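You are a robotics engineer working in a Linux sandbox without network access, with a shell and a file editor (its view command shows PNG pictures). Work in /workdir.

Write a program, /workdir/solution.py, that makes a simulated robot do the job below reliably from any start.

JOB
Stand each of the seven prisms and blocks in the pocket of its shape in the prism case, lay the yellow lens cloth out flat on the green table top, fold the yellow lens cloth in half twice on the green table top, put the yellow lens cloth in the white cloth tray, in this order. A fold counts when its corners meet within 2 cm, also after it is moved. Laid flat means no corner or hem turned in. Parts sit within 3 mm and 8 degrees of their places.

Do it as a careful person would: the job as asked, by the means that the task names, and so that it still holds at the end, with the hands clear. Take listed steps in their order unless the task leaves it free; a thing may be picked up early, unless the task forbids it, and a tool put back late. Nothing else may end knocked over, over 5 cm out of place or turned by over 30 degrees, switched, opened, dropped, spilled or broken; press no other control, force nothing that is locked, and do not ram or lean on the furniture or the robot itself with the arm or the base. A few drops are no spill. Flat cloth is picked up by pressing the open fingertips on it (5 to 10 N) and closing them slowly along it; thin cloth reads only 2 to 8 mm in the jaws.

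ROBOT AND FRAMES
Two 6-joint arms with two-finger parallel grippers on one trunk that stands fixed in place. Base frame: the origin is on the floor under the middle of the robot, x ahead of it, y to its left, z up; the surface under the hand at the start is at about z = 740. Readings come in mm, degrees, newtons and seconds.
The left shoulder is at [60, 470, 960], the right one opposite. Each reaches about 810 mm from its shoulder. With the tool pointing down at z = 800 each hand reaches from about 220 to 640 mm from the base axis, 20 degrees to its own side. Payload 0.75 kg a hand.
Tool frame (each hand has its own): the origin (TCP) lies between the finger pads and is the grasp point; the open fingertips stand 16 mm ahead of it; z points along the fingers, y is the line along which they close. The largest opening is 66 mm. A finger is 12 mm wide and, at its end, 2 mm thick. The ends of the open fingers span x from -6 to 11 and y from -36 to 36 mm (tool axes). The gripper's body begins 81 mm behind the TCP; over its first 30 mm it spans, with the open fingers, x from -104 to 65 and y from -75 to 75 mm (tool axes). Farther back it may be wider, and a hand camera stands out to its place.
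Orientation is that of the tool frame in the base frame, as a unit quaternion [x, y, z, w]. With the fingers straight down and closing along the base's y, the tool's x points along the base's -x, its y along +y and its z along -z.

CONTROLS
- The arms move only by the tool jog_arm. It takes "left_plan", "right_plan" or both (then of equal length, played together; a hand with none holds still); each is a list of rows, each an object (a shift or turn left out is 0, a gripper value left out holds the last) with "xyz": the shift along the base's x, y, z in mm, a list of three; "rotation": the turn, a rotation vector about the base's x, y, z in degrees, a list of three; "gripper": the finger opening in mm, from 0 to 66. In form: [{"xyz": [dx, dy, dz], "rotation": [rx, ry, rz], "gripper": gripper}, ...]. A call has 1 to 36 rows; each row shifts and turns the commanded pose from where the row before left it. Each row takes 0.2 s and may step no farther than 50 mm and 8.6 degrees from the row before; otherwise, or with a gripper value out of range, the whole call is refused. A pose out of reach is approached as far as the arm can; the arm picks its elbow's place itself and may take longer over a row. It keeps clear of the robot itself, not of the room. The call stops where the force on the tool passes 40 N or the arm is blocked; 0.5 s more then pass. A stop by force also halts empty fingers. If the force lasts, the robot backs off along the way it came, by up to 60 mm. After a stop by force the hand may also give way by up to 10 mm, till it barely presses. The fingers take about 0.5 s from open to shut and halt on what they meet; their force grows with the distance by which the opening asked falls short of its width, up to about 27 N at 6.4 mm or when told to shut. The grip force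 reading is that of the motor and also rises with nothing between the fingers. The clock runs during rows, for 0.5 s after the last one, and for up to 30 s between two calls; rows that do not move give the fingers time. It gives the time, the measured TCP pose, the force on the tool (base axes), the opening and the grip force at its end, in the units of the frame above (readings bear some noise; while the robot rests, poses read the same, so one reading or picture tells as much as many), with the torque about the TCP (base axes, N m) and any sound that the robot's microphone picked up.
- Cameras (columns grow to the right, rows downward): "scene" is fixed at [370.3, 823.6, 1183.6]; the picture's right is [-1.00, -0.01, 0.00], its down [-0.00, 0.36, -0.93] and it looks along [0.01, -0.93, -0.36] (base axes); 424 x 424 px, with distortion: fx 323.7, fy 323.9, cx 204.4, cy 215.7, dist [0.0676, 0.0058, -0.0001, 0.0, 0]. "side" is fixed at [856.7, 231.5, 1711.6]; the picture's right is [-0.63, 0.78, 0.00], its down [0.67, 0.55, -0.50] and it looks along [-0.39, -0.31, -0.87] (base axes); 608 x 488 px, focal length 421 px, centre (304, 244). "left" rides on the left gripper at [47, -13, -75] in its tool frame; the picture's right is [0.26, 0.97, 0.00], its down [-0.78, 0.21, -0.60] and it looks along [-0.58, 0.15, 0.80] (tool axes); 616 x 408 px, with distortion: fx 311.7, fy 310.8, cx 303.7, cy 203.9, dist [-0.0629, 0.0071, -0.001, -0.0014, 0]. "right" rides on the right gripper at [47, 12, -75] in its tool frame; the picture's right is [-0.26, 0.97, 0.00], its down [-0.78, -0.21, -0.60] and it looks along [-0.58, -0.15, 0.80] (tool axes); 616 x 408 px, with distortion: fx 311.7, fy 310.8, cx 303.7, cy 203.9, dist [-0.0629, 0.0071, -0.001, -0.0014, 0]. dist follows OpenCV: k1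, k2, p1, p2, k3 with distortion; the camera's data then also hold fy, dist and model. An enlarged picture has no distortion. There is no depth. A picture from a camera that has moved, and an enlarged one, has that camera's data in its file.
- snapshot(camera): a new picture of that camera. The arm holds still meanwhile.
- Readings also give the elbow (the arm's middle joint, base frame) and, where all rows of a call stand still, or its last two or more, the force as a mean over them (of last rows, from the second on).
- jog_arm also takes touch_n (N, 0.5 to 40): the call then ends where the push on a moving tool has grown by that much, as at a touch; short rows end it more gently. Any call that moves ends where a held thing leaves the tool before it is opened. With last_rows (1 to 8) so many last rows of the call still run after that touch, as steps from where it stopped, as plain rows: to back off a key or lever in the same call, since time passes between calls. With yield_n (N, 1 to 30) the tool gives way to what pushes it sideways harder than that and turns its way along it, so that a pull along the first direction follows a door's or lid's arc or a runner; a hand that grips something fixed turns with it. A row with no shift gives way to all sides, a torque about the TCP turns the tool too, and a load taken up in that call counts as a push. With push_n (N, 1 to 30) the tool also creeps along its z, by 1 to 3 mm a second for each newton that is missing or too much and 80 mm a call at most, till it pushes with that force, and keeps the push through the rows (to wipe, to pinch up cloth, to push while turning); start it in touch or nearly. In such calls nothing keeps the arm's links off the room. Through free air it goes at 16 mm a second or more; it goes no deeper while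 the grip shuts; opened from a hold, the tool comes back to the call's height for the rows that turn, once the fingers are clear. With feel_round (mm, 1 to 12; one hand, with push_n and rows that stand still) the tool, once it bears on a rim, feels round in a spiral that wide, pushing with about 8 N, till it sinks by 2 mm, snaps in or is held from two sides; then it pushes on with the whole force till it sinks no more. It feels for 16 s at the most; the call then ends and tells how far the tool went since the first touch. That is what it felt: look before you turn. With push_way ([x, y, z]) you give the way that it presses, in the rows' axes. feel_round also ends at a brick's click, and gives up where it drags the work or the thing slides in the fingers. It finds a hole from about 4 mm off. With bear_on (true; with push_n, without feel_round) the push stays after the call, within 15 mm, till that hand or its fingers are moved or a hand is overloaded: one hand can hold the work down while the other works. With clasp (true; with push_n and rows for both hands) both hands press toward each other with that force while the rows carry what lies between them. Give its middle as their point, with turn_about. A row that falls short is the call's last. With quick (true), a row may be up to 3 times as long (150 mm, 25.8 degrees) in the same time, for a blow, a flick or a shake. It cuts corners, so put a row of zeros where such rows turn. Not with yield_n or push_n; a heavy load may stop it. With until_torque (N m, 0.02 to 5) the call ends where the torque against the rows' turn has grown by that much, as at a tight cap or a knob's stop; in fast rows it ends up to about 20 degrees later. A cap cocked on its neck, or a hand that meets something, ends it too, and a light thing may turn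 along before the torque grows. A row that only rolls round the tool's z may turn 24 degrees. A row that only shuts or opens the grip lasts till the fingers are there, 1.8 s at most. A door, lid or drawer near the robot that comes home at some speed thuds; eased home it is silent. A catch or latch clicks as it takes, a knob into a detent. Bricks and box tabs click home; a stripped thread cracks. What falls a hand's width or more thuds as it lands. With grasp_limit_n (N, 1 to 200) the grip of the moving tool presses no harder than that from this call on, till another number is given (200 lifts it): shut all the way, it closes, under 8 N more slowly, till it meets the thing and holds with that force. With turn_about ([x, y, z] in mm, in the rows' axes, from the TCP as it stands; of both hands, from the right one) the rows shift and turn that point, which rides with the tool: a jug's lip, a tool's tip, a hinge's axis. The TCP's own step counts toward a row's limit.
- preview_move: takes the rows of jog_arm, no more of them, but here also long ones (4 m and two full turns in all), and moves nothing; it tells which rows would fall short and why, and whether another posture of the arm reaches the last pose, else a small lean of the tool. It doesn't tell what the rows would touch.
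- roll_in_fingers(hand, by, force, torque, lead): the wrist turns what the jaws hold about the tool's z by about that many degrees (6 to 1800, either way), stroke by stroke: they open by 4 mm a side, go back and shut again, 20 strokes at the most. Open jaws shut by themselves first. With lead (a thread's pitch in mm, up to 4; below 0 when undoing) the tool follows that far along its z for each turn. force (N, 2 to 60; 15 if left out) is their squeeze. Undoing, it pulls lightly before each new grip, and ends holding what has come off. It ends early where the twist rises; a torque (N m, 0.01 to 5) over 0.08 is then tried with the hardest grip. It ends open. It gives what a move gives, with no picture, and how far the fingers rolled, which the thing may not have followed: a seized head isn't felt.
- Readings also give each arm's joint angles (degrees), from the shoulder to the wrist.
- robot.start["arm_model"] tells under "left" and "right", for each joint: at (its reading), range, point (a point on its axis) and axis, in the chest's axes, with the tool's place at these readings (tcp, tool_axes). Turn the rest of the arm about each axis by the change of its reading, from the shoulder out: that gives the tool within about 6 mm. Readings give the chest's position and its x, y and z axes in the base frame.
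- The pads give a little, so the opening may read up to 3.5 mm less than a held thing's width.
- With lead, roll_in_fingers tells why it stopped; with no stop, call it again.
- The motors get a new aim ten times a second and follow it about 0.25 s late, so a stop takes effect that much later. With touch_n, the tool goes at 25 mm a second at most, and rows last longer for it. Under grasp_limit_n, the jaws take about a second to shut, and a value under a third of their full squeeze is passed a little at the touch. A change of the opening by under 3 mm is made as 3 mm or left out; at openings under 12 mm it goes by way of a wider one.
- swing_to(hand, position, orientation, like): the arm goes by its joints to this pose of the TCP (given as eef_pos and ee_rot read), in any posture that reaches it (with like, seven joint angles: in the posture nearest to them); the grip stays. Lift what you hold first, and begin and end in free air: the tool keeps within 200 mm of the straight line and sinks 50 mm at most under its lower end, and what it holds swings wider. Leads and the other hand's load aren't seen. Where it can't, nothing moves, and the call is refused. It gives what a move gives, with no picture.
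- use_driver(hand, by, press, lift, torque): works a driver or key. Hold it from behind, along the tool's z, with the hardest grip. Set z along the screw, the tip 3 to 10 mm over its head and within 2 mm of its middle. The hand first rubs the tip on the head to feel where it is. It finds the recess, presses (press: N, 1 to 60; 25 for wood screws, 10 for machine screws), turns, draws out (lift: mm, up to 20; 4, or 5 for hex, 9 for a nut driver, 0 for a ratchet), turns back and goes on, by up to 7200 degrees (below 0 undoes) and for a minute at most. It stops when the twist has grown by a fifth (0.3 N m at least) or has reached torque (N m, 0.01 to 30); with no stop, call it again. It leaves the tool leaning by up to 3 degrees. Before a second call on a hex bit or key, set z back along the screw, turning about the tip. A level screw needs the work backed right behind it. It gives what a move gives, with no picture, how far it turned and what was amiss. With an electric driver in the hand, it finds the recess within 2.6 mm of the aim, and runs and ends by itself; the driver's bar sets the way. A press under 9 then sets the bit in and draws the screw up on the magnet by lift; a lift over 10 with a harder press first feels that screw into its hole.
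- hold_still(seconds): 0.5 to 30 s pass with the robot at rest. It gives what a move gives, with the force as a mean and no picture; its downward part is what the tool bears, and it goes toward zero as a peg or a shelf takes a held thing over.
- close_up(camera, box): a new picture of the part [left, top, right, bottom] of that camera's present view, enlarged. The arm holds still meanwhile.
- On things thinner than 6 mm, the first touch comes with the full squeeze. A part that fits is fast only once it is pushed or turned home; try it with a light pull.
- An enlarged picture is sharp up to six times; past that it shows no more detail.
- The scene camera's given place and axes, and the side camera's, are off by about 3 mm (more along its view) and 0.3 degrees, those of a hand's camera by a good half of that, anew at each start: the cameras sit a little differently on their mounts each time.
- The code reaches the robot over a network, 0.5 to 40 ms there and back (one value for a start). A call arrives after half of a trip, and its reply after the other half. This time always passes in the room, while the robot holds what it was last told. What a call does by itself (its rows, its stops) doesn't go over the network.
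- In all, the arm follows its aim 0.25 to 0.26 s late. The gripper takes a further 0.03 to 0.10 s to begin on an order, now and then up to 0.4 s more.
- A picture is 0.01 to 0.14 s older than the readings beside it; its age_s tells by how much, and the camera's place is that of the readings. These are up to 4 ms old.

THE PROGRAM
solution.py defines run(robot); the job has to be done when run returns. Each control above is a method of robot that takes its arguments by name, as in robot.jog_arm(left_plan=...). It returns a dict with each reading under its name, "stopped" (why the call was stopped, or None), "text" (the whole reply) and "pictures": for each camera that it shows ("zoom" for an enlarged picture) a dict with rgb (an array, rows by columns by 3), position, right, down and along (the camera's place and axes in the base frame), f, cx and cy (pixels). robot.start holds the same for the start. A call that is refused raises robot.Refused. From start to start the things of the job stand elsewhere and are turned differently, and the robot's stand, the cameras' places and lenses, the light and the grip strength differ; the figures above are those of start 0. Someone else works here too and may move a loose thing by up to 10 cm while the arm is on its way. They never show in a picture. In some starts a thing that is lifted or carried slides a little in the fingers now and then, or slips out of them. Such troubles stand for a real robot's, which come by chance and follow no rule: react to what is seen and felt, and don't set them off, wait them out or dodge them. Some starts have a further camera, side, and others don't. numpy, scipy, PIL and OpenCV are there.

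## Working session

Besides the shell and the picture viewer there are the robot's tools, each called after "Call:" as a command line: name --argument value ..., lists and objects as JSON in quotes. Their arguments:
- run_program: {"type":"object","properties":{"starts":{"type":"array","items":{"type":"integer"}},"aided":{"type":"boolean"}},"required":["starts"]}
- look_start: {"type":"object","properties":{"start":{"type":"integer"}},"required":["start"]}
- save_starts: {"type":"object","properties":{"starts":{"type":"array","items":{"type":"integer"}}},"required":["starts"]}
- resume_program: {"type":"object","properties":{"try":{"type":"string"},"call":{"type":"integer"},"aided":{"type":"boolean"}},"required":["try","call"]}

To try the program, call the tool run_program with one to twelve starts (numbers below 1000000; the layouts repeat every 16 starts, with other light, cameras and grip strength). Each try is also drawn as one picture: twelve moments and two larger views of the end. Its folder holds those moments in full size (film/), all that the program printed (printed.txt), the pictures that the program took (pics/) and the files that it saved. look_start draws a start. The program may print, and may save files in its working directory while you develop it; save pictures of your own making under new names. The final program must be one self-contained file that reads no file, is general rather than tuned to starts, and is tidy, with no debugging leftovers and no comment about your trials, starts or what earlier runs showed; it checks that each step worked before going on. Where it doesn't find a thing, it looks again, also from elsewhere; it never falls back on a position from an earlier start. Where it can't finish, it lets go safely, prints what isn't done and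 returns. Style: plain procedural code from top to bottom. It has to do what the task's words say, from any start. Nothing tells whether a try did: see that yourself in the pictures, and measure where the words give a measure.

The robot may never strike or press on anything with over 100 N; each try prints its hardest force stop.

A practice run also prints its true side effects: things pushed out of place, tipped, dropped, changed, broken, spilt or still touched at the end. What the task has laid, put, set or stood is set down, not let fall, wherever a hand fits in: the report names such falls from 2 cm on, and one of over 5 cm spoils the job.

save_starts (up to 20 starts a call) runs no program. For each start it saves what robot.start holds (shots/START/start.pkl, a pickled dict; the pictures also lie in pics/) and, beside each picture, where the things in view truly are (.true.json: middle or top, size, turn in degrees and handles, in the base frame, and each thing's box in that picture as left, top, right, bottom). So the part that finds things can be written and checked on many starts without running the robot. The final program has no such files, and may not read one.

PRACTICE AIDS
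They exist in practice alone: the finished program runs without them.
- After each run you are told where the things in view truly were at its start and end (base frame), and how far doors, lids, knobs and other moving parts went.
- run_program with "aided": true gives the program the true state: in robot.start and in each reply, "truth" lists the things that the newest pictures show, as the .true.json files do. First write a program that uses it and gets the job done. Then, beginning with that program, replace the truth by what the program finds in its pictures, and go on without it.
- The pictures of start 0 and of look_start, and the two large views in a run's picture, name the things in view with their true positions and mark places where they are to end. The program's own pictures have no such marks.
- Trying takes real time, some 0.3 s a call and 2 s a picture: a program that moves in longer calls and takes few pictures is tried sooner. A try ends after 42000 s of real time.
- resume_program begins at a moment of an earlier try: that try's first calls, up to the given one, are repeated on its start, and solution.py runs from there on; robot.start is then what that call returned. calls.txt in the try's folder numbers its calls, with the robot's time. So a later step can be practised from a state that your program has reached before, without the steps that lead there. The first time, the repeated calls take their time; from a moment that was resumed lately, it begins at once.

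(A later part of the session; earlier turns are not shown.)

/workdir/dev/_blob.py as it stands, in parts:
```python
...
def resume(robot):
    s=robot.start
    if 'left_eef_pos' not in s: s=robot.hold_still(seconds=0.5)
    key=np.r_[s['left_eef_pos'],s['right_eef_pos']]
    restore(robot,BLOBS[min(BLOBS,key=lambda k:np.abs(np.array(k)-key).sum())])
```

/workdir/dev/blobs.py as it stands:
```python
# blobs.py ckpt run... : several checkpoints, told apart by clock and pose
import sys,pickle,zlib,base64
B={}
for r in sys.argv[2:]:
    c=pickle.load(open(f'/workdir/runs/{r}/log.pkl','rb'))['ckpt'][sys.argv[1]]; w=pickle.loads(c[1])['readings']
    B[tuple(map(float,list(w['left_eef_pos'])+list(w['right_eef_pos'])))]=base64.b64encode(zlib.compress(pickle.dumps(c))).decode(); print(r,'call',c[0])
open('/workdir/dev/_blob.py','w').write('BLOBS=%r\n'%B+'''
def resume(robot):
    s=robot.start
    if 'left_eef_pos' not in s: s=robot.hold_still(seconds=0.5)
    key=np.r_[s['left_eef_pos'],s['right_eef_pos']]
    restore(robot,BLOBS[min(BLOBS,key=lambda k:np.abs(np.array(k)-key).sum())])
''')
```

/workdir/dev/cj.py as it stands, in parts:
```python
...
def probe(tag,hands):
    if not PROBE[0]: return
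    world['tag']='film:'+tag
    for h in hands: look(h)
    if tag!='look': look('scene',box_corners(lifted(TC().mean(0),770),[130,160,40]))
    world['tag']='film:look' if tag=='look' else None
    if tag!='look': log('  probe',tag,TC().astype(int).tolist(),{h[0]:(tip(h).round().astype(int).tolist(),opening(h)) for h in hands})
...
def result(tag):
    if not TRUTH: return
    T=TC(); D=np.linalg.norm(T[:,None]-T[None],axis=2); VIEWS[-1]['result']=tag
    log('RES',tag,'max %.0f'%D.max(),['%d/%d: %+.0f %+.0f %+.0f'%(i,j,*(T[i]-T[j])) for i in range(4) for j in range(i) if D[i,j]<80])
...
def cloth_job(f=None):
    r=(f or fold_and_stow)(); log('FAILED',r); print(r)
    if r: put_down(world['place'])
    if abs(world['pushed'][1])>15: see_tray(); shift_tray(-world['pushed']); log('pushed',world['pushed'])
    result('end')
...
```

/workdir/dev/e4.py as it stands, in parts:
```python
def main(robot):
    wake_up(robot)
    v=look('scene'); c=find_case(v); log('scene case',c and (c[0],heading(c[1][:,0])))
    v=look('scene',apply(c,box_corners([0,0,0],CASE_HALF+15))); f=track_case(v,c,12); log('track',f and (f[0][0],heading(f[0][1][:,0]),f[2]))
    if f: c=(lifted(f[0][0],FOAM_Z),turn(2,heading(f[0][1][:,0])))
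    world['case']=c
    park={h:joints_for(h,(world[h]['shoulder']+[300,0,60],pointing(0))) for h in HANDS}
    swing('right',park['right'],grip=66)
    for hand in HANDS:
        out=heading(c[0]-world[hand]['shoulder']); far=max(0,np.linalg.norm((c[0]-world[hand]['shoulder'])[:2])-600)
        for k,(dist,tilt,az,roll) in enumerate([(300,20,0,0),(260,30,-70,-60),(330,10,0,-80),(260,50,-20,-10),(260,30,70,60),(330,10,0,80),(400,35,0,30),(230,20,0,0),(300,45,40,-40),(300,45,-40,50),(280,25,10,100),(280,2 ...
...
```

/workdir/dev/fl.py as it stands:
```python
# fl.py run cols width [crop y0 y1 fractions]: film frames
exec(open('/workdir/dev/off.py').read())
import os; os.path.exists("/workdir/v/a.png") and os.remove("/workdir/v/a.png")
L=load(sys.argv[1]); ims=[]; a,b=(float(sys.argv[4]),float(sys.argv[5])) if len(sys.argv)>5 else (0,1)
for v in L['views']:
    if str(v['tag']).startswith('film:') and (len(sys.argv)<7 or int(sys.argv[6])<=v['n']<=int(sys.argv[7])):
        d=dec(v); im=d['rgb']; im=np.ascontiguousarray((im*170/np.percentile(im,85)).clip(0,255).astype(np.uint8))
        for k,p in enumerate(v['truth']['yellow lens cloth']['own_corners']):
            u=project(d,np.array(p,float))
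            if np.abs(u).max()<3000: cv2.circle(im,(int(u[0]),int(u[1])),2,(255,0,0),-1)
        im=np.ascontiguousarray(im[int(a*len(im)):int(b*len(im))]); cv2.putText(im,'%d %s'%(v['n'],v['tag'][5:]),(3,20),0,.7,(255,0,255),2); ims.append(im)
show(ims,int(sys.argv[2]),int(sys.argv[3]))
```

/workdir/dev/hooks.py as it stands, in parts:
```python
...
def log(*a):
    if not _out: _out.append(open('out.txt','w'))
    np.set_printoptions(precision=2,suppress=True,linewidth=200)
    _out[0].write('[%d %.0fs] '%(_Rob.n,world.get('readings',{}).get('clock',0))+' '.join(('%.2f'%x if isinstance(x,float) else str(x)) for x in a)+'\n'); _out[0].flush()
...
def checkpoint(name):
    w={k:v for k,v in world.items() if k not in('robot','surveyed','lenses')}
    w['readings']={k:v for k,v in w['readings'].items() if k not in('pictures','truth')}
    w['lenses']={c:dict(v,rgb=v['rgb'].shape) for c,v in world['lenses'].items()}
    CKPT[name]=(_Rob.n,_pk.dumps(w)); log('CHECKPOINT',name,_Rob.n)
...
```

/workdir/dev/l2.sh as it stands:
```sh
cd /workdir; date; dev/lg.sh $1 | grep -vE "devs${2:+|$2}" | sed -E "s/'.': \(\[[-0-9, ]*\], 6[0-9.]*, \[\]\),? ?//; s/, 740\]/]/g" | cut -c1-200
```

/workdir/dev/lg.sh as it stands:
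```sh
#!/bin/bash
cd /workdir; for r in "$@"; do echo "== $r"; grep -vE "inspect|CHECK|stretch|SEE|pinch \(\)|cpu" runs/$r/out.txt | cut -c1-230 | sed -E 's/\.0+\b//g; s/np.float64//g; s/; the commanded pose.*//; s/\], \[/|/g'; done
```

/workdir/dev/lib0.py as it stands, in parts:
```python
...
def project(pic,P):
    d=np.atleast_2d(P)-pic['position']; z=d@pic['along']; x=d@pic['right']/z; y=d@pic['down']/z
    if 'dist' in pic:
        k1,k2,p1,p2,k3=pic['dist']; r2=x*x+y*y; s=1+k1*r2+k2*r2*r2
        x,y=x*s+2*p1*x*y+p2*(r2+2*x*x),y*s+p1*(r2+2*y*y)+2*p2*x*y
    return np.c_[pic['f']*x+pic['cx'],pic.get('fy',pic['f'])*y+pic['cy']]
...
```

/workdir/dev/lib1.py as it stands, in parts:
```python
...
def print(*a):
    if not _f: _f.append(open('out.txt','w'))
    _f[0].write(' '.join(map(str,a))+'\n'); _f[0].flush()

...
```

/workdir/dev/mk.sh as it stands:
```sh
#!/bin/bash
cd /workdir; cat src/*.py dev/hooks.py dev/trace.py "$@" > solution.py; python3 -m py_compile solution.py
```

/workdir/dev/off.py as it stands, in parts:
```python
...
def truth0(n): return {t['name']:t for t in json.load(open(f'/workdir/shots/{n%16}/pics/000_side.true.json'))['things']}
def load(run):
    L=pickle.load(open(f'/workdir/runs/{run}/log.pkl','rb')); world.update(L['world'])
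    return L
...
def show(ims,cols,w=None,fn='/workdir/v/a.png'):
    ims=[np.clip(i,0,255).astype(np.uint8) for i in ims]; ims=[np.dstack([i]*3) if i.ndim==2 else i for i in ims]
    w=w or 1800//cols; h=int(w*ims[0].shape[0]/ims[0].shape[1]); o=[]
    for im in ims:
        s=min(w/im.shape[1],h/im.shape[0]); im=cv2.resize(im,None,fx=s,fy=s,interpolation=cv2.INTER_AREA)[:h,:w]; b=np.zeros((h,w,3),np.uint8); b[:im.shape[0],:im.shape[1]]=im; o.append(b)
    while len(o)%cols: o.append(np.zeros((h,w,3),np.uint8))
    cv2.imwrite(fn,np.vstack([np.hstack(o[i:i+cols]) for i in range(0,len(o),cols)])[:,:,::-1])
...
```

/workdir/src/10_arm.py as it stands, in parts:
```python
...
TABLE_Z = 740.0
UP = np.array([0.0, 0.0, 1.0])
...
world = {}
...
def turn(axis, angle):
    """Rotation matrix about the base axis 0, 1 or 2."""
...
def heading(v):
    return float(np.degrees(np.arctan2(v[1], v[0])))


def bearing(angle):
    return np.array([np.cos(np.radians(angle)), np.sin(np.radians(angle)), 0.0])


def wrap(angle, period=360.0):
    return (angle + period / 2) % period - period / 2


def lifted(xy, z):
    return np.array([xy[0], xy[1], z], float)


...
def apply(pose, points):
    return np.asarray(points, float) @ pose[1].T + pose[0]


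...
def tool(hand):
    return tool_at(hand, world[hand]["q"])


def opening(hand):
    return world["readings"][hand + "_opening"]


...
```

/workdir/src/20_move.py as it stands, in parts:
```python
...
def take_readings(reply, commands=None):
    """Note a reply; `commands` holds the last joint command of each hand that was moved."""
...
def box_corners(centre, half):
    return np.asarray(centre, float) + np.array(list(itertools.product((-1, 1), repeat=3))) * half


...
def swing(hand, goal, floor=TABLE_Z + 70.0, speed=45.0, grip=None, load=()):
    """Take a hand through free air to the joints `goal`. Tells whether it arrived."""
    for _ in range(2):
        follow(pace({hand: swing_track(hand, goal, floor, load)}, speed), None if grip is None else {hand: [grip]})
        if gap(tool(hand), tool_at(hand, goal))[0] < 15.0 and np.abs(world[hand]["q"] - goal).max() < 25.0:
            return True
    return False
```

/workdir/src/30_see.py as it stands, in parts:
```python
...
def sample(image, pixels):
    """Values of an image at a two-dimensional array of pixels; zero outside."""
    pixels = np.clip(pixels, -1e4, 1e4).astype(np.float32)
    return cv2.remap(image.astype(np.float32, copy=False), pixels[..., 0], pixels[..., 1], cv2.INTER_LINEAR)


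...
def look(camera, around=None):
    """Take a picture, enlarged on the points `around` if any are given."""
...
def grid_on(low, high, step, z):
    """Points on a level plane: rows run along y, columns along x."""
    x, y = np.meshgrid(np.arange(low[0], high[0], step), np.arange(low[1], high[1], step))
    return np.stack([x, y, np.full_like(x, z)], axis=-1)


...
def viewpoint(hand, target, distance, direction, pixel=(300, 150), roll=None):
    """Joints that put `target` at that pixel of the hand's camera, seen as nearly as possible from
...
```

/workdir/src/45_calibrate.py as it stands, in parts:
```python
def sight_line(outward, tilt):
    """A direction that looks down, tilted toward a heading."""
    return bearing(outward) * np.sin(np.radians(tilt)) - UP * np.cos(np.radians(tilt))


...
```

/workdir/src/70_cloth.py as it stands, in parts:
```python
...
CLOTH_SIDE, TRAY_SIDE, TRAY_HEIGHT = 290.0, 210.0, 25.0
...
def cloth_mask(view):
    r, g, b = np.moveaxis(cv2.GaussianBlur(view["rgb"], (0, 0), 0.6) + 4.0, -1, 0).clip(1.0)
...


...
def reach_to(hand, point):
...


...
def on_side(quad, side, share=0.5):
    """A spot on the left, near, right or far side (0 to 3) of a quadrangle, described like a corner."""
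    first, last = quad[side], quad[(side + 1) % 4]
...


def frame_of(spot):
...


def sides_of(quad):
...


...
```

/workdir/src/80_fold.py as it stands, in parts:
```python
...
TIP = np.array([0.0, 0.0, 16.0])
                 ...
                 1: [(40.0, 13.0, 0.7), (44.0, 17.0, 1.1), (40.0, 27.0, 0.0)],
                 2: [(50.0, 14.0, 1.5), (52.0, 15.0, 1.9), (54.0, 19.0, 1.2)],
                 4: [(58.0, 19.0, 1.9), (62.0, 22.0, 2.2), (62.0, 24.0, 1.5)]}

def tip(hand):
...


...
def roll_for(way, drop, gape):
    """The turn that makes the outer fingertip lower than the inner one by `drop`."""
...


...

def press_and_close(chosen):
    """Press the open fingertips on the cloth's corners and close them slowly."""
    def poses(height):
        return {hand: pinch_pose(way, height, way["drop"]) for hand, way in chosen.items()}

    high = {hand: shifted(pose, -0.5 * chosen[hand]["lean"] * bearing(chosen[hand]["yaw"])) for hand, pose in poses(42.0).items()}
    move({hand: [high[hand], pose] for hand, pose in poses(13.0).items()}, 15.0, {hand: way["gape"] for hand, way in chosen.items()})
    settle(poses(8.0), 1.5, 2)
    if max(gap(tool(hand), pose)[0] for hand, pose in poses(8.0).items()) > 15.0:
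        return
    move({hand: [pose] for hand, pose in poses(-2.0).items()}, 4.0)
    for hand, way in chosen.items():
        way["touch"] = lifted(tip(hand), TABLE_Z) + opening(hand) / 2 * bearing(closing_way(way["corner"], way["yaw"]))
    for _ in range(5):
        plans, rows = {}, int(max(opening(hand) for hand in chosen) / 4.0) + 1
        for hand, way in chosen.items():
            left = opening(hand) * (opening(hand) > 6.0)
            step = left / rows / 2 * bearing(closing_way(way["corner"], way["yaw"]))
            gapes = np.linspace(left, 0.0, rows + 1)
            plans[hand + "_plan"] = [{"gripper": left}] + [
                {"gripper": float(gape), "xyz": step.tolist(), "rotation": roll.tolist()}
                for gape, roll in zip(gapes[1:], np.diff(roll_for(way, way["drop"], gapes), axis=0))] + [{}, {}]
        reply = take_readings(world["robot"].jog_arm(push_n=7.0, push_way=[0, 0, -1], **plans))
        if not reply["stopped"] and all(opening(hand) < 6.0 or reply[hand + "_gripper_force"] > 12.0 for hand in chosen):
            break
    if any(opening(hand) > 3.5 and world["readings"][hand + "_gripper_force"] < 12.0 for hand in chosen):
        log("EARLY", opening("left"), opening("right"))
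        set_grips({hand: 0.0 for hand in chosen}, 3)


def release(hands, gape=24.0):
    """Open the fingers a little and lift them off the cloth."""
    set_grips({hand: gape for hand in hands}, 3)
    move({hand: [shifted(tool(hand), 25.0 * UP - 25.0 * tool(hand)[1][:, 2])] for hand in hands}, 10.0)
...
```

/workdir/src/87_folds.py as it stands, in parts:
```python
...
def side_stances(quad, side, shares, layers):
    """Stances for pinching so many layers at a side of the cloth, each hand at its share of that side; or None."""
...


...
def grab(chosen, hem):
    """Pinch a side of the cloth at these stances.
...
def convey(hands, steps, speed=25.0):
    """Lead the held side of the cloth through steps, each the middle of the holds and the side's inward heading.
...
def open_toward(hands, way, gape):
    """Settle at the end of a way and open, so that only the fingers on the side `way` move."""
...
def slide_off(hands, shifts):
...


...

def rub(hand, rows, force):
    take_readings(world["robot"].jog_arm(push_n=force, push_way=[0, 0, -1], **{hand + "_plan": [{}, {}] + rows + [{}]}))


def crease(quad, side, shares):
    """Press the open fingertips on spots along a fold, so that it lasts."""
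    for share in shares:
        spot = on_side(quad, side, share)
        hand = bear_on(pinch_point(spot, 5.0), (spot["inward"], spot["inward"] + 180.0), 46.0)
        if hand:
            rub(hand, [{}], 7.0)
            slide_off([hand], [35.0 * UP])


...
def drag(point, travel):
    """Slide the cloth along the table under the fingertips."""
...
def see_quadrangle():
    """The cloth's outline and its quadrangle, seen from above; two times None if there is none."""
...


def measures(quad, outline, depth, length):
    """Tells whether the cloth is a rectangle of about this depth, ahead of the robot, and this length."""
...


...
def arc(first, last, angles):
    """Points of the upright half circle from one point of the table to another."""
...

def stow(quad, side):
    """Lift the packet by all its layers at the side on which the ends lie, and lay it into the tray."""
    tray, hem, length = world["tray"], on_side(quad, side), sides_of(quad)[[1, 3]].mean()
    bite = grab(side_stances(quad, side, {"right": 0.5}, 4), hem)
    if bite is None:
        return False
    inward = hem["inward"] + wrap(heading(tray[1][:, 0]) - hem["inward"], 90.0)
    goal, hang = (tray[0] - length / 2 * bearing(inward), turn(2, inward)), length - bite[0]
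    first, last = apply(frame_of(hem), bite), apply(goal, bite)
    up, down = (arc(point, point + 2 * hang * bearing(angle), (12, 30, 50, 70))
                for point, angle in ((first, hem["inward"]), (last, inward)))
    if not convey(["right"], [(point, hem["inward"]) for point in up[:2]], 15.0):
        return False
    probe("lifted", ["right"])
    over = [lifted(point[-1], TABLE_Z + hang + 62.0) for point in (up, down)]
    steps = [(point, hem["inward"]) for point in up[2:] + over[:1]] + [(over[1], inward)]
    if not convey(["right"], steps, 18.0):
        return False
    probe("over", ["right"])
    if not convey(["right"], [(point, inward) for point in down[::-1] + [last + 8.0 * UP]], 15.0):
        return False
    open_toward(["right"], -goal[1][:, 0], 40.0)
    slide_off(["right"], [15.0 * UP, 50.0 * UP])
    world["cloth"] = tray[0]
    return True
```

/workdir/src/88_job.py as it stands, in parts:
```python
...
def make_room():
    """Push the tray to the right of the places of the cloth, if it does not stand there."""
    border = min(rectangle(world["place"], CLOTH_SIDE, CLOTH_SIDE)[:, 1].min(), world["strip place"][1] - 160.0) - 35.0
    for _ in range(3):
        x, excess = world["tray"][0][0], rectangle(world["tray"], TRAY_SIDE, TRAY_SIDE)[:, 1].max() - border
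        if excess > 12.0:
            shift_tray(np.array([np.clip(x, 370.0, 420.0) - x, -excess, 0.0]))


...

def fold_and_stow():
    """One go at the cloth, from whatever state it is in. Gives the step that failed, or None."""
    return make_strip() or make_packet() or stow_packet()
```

```bash
cd /workdir && python3 - <<'EOF'
p='src/80_fold.py'; s=open(p).read()
s=s.replace('''def press_and_close(chosen):
''','''def level_off(hand, way):
    """Rock a pressing hand on its open fingertips, and leave it so that both bear. Gives how much lower the outer one is."""
    def heights():
        across = tool(hand)[1][:, 1]
        half = opening(hand) / 2 * across[2] * np.sign(across @ bearing(way["corner"]["inward"]))
        return tip(hand)[2] + np.array([-half, half])

    def rock(drop):
        roll = roll_for(way, drop - np.diff(heights())[0], opening(hand))
        rub(hand, [{"rotation": (roll / 3).tolist()}] * 3, 7.0, turn_about=(tool(hand)[1] @ TIP).tolist())
        return heights()

    inner, outer = rock(way["drop"] - 1.6)[1], rock(way["drop"] + 2.2)[0]
    drop = float(np.clip(inner - outer - 0.2, way["drop"] - 1.2, way["drop"] + 1.8))
    log("   level", way["drop"], inner - outer, np.diff(rock(drop)), heights() - [outer, inner])
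    return drop


def rub(hand, rows, force, **options):
    """Play rows while the hand presses down."""
    plan = {hand + "_plan": [{}, {}] + rows + [{}]}
    take_readings(world["robot"].jog_arm(push_n=force, push_way=[0, 0, -1], **plan, **options))


def press_and_close(chosen):
''')
s=s.replace('''    for hand, way in chosen.items():
        way["touch"] =''','''    for hand, way in chosen.items():
        if way["kind"] in (2, 4):
            way["drop"] = level_off(hand, way)
        way["touch"] =''')
s=s.replace('2: [(50.0, 14.0, 1.5), (52.0, 15.0, 1.9), (54.0, 19.0, 1.2)]','2: [(50.0, 14.0, 1.8), (52.0, 16.0, 1.8), (54.0, 19.0, 1.4)]')
s=s.replace('4: [(58.0, 19.0, 1.9), (62.0, 22.0, 2.2), (62.0, 24.0, 1.5)]','4: [(58.0, 19.0, 3.6), (62.0, 22.0, 3.6), (62.0, 24.0, 3.0)]')
open(p,'w').write(s)
p='src/87_folds.py'; s=open(p).read()
s=s.replace(s[s.index('def rub('):s.index('def crease(')],'')
old=s[s.index('def stow('):]
new='''def layers_stay(hem):
    """Tells whether the left camera sees cloth on the table under a side that the right hand has lifted."""
    zone = apply(frame_of(hem), grid_on((22, -36), (50, 37), 3.0, 1.0))
    q = viewpoint("left", zone.mean(axis=(0, 1)), 320.0, sight_line(hem["inward"], 62.0))
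    if q is None or not swing("left", q):
        return False
    world["tag"] = "film:under"
    view = look("left", box_corners(zone.mean(axis=(0, 1)) + 30.0 * UP, [90.0, 60.0, 50.0]))
    world["tag"] = None
    share = sample(cloth_mask(view), project(view, zone)).mean()
    log("   under", share, view["pose"][0])
    return share > 0.4


def stow(quad):
    """Lift the packet by all its layers at its left side, and lay it into the tray. Tells whether the hand got through."""
    tray, hem, length = world["tray"], on_side(quad, 0), sides_of(quad)[[1, 3]].mean()
    bite = grab(side_stances(quad, 0, {"right": 0.5}, 4), hem)
    if bite is None:
        return False
    inward = hem["inward"] + wrap(heading(tray[1][:, 0]) - hem["inward"], 90.0)
    goal, hang = (tray[0] - length / 2 * bearing(inward), turn(2, inward)), length - bite[0]

    def page_turn(frame):
        hold, out = apply(frame, bite), frame[1][:, 0]
        points = arc(hold, hold + 2 * hang * out, (0, 12, 30, 50, 70))
        return [(point, heading(out)) for point in points + [lifted(points[-1], TABLE_Z + hang + 62.0)]]

    up, down = page_turn(frame_of(hem)), page_turn(goal)[::-1]
    if not convey(["right"], up[1:4], 15.0):
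        return False
    probe("lifted", ["right"])
    whole = not layers_stay(hem)
    way = up[4:] + down if whole else up[2::-1]
    if not convey(["right"], way, 16.0):
        return False
    open_toward(["right"], -bearing(way[-1][1]), 36.0)
    slide_off(["right"], [15.0 * UP, 50.0 * UP])
    world["cloth"] = way[-1][0]
    return whole
'''
s=s.replace(old,new); open(p,'w').write(s)
p='src/88_job.py'; s=open(p).read()
old=s[s.index('    for _ in range(3):\n        outline, quad = see_quadrangle()\n        result("creased2")'):s.index('def fold_and_stow')]
new='''    for _ in range(5):
        outline, quad = see_quadrangle()
        result("creased2")
        if outline is None or not measures(quad, outline, CLOTH_SIDE / 2, CLOTH_SIDE / 2):
            return "the second fold"
        excess = reach_to("right", on_side(quad, 0)["at"]) - 510.0
        if excess > 25.0:
            drag(quad.mean(axis=0), 1.2 * excess * bearing(-90.0))
        elif stow(quad):
            break
    else:
        return "putting the cloth in the tray"
    outline, quad = see_quadrangle()
    result("stowed")
    checkpoint("stowed")
    measures(quad, outline, CLOTH_SIDE / 2, CLOTH_SIDE / 2)
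    return None


'''
s=s.replace(old,new); open(p,'w').write(s)
open('dev/e63.py','w').write('''def main(robot):
    resume(robot); cloth_job(stow_packet)
''')
EOF
python3 dev/blobs.py packet 073_start37 && cp dev/_blob.py dev/_b73.py && dev/mk.sh dev/_b73.py dev/cj.py dev/e63.py
```

```text
073_start37 call 196
```

Call:
resume_program --try "073_start37" --call 196 --aided true

```text
start 37: the program ran to its end; ended at 420 s after 48 calls; force stops 0; side effects: none; picture: runs/074_start37/film.png
truly, at the start (base frame, mm): prism case middle [575.0, 342.0, 749.0], turned 96.0 degrees; triangular prism middle [302.0, 299.0, 761.0], turned -60.0 degrees; half round block middle [307.0, 475.0, 761.0], turned -98.0 degrees; right angle prism middle [348.0, 543.0, 758.0], turned 105.0 degrees; oblong block middle [300.0, 366.0, 761.0], turned -161.0 degrees; round rod lens middle [375.0, 251.0, 753.0], turned -180.0 degrees; splitter cube middle [413.0, 430.0, 758.0], turned -81.0 degrees; trapezoid prism middle [366.0, 344.0, 761.0], turned -5.0 degrees; yellow lens cloth middle [595.0, -212.0, 760.0], its own corners [[570.0, -127.0, 741.0], [598.0, -208.0, 740.0], [661.0, -331.0, 741.0], [571.0, -242.0, 765.0]], 19% lying open; green table top top [635.0, 350.0, 740.0], turned -90.0 degrees; white cloth tray inside top [394.0, -195.0, 743.0], turned -98.0 degrees; black pad middle [335.0, 400.0, 743.0], turned -90.0 degrees; white cloth tray middle [394.0, -195.0, 752.0], turned -98.0 degrees
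truly, at the end (base frame, mm): prism case middle [575.0, 342.0, 749.0], turned 96.0 degrees; triangular prism middle [302.0, 299.0, 761.0], turned -60.0 degrees; half round block middle [307.0, 475.0, 761.0], turned -98.0 degrees; right angle prism middle [348.0, 543.0, 758.0], turned 105.0 degrees; oblong block middle [300.0, 366.0, 761.0], turned -161.0 degrees; round rod lens middle [375.0, 251.0, 753.0], turned -180.0 degrees; splitter cube middle [413.0, 430.0, 758.0], turned -81.0 degrees; trapezoid prism middle [366.0, 344.0, 761.0], turned -5.0 degrees; yellow lens cloth middle [382.0, -195.0, 750.0], its own corners [[465.0, -146.0, 756.0], [461.0, -143.0, 745.0], [447.0, -131.0, 753.0], [453.0, -141.0, 753.0]], 25% lying open; green table top top [635.0, 350.0, 740.0], turned -90.0 degrees; white cloth tray inside top [390.0, -199.0, 743.0], turned -99.0 degrees; white cloth tray middle [390.0, -199.0, 752.0], turned -99.0 degrees
None
```

```bash
cd /workdir && R=$(ls runs | tail -1); [ $R != 073_start37 ] && dev/l2.sh $R && python3 dev/fl.py $R 3 500
```

```text
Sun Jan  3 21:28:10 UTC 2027
== 074_start37
[201 342s] RES creased2 max 18 ['1/0: +1 -4 -14', '2/0: -1 -12 -13', '2/1: -2 -8 +1', '3/0: -6 -1 -11', '3/1: -7 +3 +3', '3/2: -5 +11 +2']
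[201 342s] MEASURES [152. 143. 148. 147.] 5
[207 356s] drag () -> None open 64 39.9
[210 359s] RES creased2 max 18 ['1/0: +0 -4 -15', '2/0: -1 -12 -14', '2/1: -1 -8 +1', '3/0: -6 -1 -11', '3/1: -6 +3 +4', '3/2: -5 +11 +3']
[210 359s] MEASURES [150. 144. 147. 149.] 6
[220 376s]    level 3.60 2.46 [3.26] [0.01 0.81]
[221 380s] PINCH r 4 19 off 0 lean 15 ang 180 r 512 k3 d70 z4 open 2.70 touch [44.  5.] pin [36.  9.]
[221 380s]   grab () -> [44.1, 5.1, 0] open 64 2.7
[224 383s]   probe lifted [[441, -124, 845|435, -71, 741|416, -129, 840|424, -124, 838]] {'r': ([385, -155, 819], 2.5)}
[226 386s]    under 0.18176563 [342.97 183.91 891.41]
[230 395s]   probe down [[442, -318, 769|444, -310, 745|404, -313, 761|425, -313, 765]] {'r': ([377, -340, 752], 2.5)}
[232 399s] stow () -> True open 64 35.9
[234 402s] RES stowed max 24 ['1/0: -5 +4 -11', '2/0: -18 +15 -3', '2/1: -13 +11 +8', '3/0: -12 +5 -3', '3/1: -7 +1 +8', '3/2: +6 -10 +0']
[234 402s] MEASURES [136. 147. 150. 143.] 10
[234 402s] FAILED None
[241 417s] push_tray () -> True open 64 59.8
[244 420s] tray [ 382. -200.  743.] -9 [12. -6.  0.]
[244 420s] pushed [12. -6.  0.]
[244 420s] RES end max 24 ['1/0: -4 +3 -11', '2/0: -18 +15 -3', '2/1: -14 +12 +8', '3/0: -12 +5 -3', '3/1: -8 +2 +8', '3/2: +6 -10 +0']
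```

View /workdir/v/a.png

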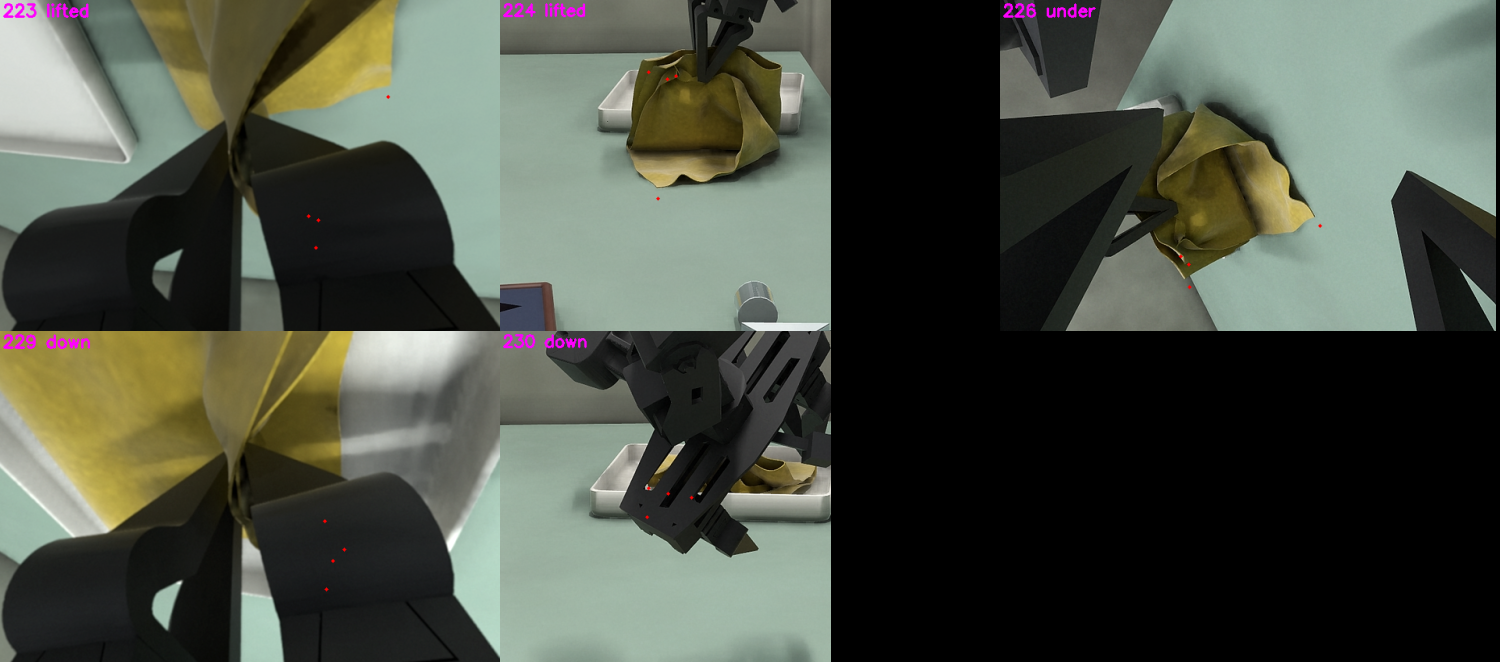

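```bash
cd /workdir && python3 - <<'EOF'
exec(open('/workdir/dev/off.py').read())
ims=[]
for n in range(16):
    s=pickle.load(open(f'shots/{n}/start.pkl','rb')); P=s['pictures']
    try:
        t=truth0(n)['green table top']; print(n,t.get('top',t.get('centre')),t['size'],t['yaw'],np.round(P['scene']['position']))
    except Exception as e: print(n,e)
    if n in (0,14,6):
        for c in ('side','scene','right'):
            if c in P: ims.append(np.asarray(P[c]['rgb']))
show(ims,3,560)
EOF
```

```text
0 [635.0, 150.0, 740.0] [2150.0, 810.0] -90.0 [ 370.  824. 1184.]
1 [635.0, 350.0, 740.0] [2150.0, 810.0] -90.0 [ 717.  977. 1268.]
2 [635.0, 150.0, 740.0] [2150.0, 810.0] -90.0 [ 680.  831. 1122.]
3 [635.0, 350.0, 740.0] [2150.0, 810.0] -90.0 [ 545. 1029. 1126.]
4 [635.0, 150.0, 740.0] [2150.0, 810.0] -90.0 [ 614.  852. 1253.]
5 [635.0, 350.0, 740.0] [2150.0, 810.0] -90.0 [ 782.  884. 1279.]
6 [635.0, 350.0, 740.0] [2150.0, 810.0] -90.0 [ -78.  937. 1300.]
7 [635.0, 350.0, 740.0] [2150.0, 810.0] -90.0 [ 702.  897. 1178.]
8 [635.0, 350.0, 740.0] [2150.0, 810.0] -90.0 [ 671.  962. 1198.]
9 [635.0, 350.0, 740.0] [2150.0, 810.0] -90.0 [ 327. 1092. 1119.]
10 [635.0, 350.0, 740.0] [2150.0, 810.0] -90.0 [ 258. 1093. 1089.]
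11 [635.0, 350.0, 740.0] [2150.0, 810.0] -90.0 [ 106. 1001. 1089.]
12 [635.0, 350.0, 740.0] [2150.0, 810.0] -90.0 [  32.  944. 1263.]
13 [635.0, 350.0, 740.0] [2150.0, 810.0] -90.0 [ 334. 1107. 1090.]
14 [585.0, 200.0, 740.0] [2150.0, 810.0] -90.0 [ 179.  905. 1281.]
15 [635.0, 150.0, 740.0] [2150.0, 810.0] -90.0 [ 124.  837. 1176.]
```

View /workdir/v/a.png

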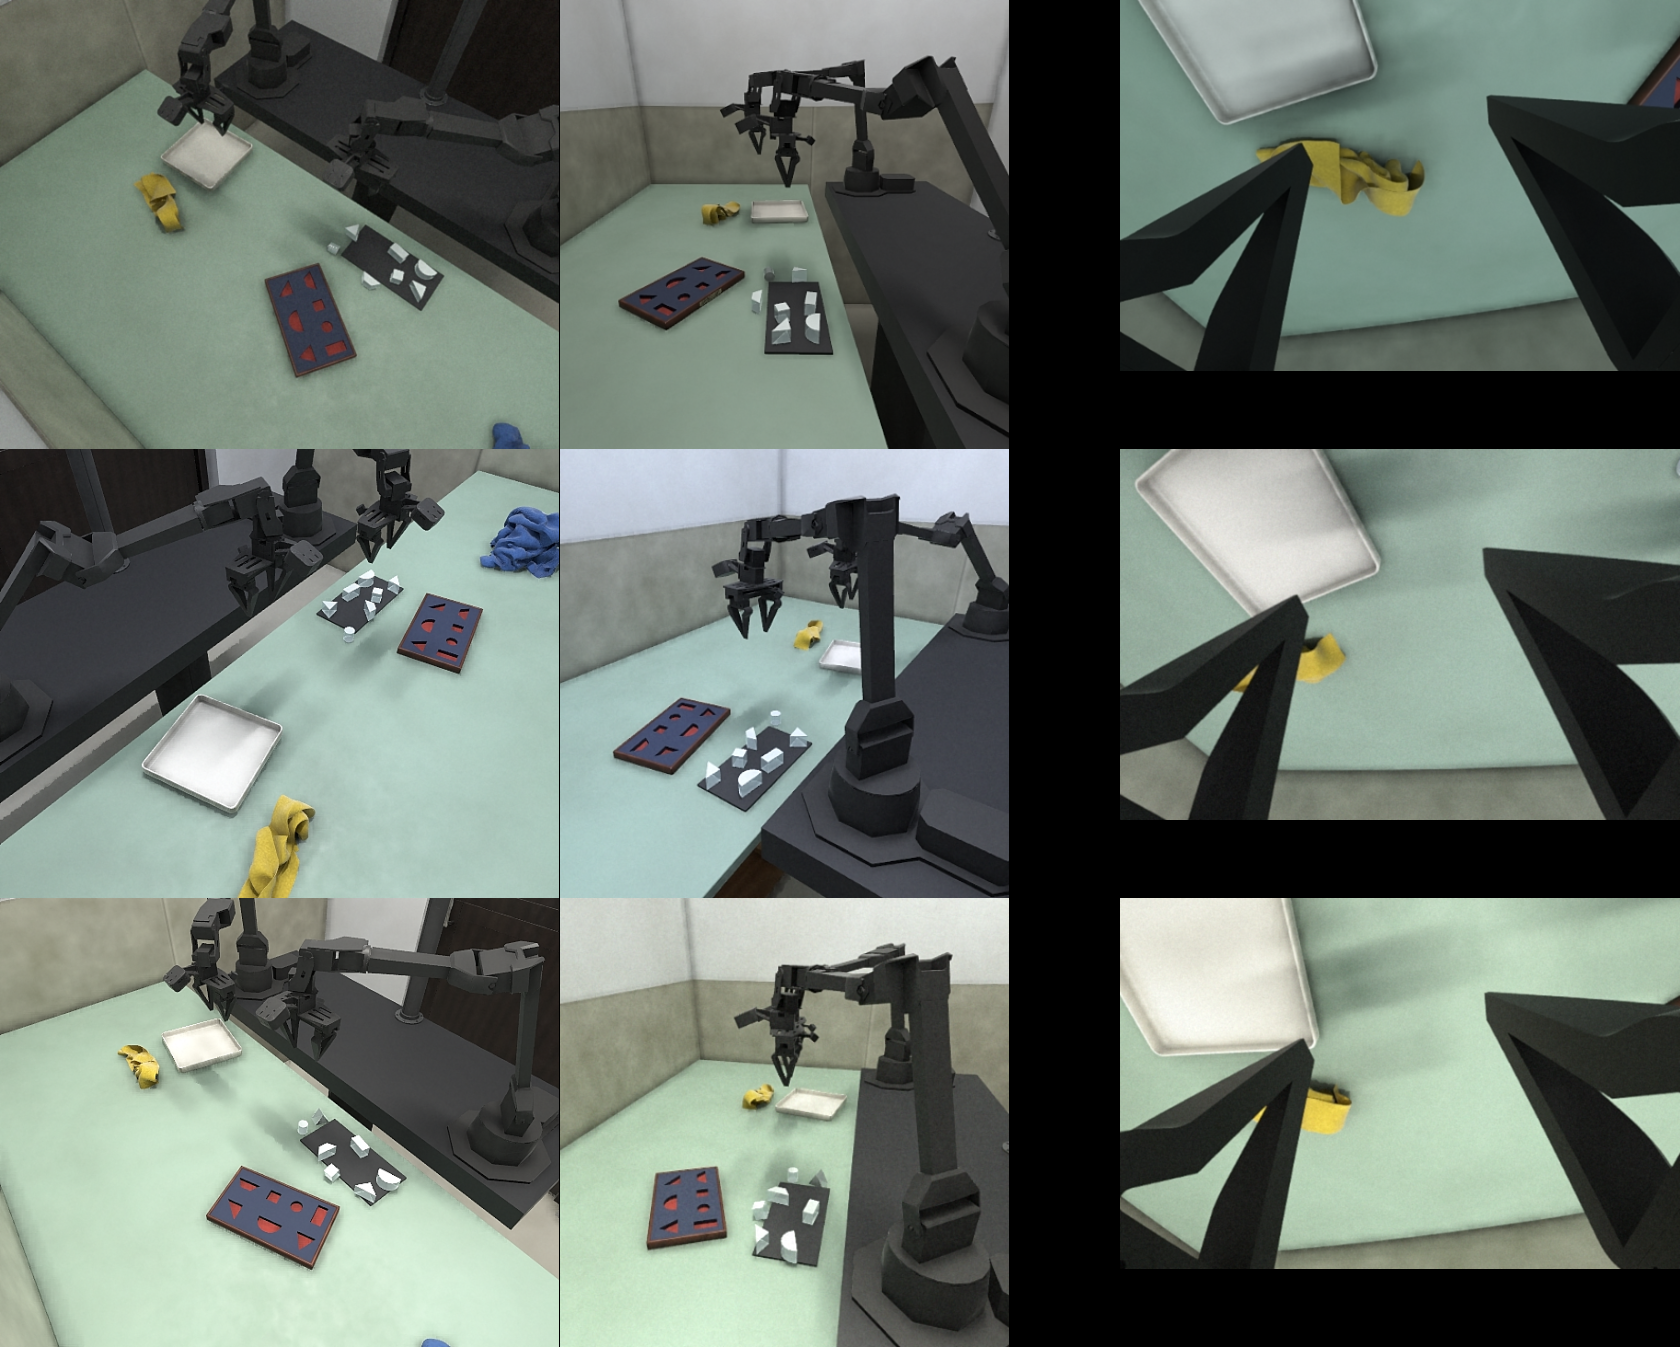

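```bash
cd /workdir && grep -vE "devs|inspect|CHECK" runs/065_start37/out.txt | cut -c1-220 | head -30; python3 dev/fl.py 065_start37 4 480
```

```text
[194 282s]   lack {'left': [-2.5, -202.8, 0.0]} [np.float64(743.1)] [[-5.6, 7.3, 4.4]]
[195 284s]   lack {'left': [-6.8, -50.0, 0.0]} [np.float64(742.8)] [[-10.9, 18.0, 8.8]]
[196 285s]   lack {'left': [-6.5, -49.5, 0.0]} [np.float64(743.0)] [[-2.1, 6.5, 7.2]]
[197 286s] RES dragged max 23 plan 23 ['1/0: -19 -9 -1', '2/0: -16 -4 +1', '2/1: +3 +5 +2', '3/0: +3 -1 -1', '3/1: +22 +8 +0', '3/2: +19 +3 -2']
[200 289s] SEE area 0.24 [137. 143. 146. 144.] 7.73 ([[488, 36, 743], [477, 55, 741], [481, 51, 743], [486, 32, 741]], 0.27, 758.0)
[200 289s] [[481.0, 53.0], [330.0, 50.0], [327.0, -95.0], [474.0, -96.0]] [151. 145. 147. 149.]
[200 289s] RES seen max 25 plan 25 ['1/0: -19 -11 -2', '2/0: -15 -7 +0', '2/1: +4 +4 +2', '3/0: +4 -2 -2', '3/1: +23 +9 +0', '3/2: +19 +5 -2']
[208 304s] PINCH r 2 14 off 0 lean 0 ang 180 k3 d150 z0 used open 8.80
[208 304s] pinch () -> True open 65.7 8.8
[208 304s] pins {'right': [37.0, -4.0, 0.0]}
[210 304s]   tips pinched {'l': ([342, 474, 1002], 65.7, []), 'r': ([405, -55, 739], 8.8, [])}
[210 304s] RES pinched max 22 plan 22 ['1/0: -18 -11 -4', '2/0: -15 -7 -2', '2/1: +3 +4 +2', '3/0: +3 -3 -4', '3/1: +21 +8 +0', '3/2: +18 +4 -2']
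[213 307s]   tips step0 {'l': ([342, 474, 1002], 65.7, []), 'r': ([382, -197, 788], 8.2, [])}
[213 307s] RES step max 49 plan 49 ['1/0: -47 -12 -1', '2/0: -44 -8 +0', '2/1: +3 +4 +1', '3/0: -21 -10 -1', '3/1: +26 +2 +0', '3/2: +23 -2 -1']
[216 309s]   tips step1 {'l': ([342, 474, 1002], 65.7, []), 'r': ([375, -261, 793], 8.2, [])}
[216 309s] RES step max 56 plan 53 ['1/0: -50 -18 -19', '2/0: -47 -14 -17', '2/1: +3 +4 +2', '3/0: -21 -15 -18', '3/1: +29 +3 +1', '3/2: +26 -1 -1']
[219 312s]   tips step2 {'l': ([342, 474, 1002], 65.7, []), 'r': ([367, -322, 785], 8.2, [])}
[219 312s] RES step max 56 plan 53 ['1/0: -51 -16 +15', '2/0: -50 -14 +14', '2/1: +1 +2 -1', '3/0: -29 -14 +1', '3/1: +22 +2 -14', '3/2: +21 +0 -13']
[222 314s]   tips step3 {'l': ([342, 474, 1002], 65.7, []), 'r': ([362, -347, 753], 8.2, [])}
[222 314s] RES step max 61 plan 61 ['1/0: -59 -16 +0', '2/0: -57 -14 +1', '2/1: +2 +2 +1', '3/0: -29 -15 +1', '3/1: +30 +1 +1', '3/2: +28 -1 +0']
[226 318s]   tips released {'l': ([342, 474, 1002], 65.7, []), 'r': ([361, -362, 797], 35.9, [])}
[226 318s] RES released max 61 plan 61 ['1/0: -59 -16 +0', '2/0: -57 -14 +1', '2/1: +2 +2 +1', '3/0: -29 -15 +1', '3/1: +30 +1 +1', '3/2: +28 -1 +0']
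[228 320s] {'name': 'yellow lens cloth', 'centre': [381.0, -291.0, 748.0], 'corners': [[432.0, -381.0, 757.0], [456.0, -214.0, 745.0], [315.0, -199.0, 758.0], [297.0, -350.0, 757.0]], 'top_z': 765.0, 'own_corners': [[472
[228 320s] cpu 2.34
```

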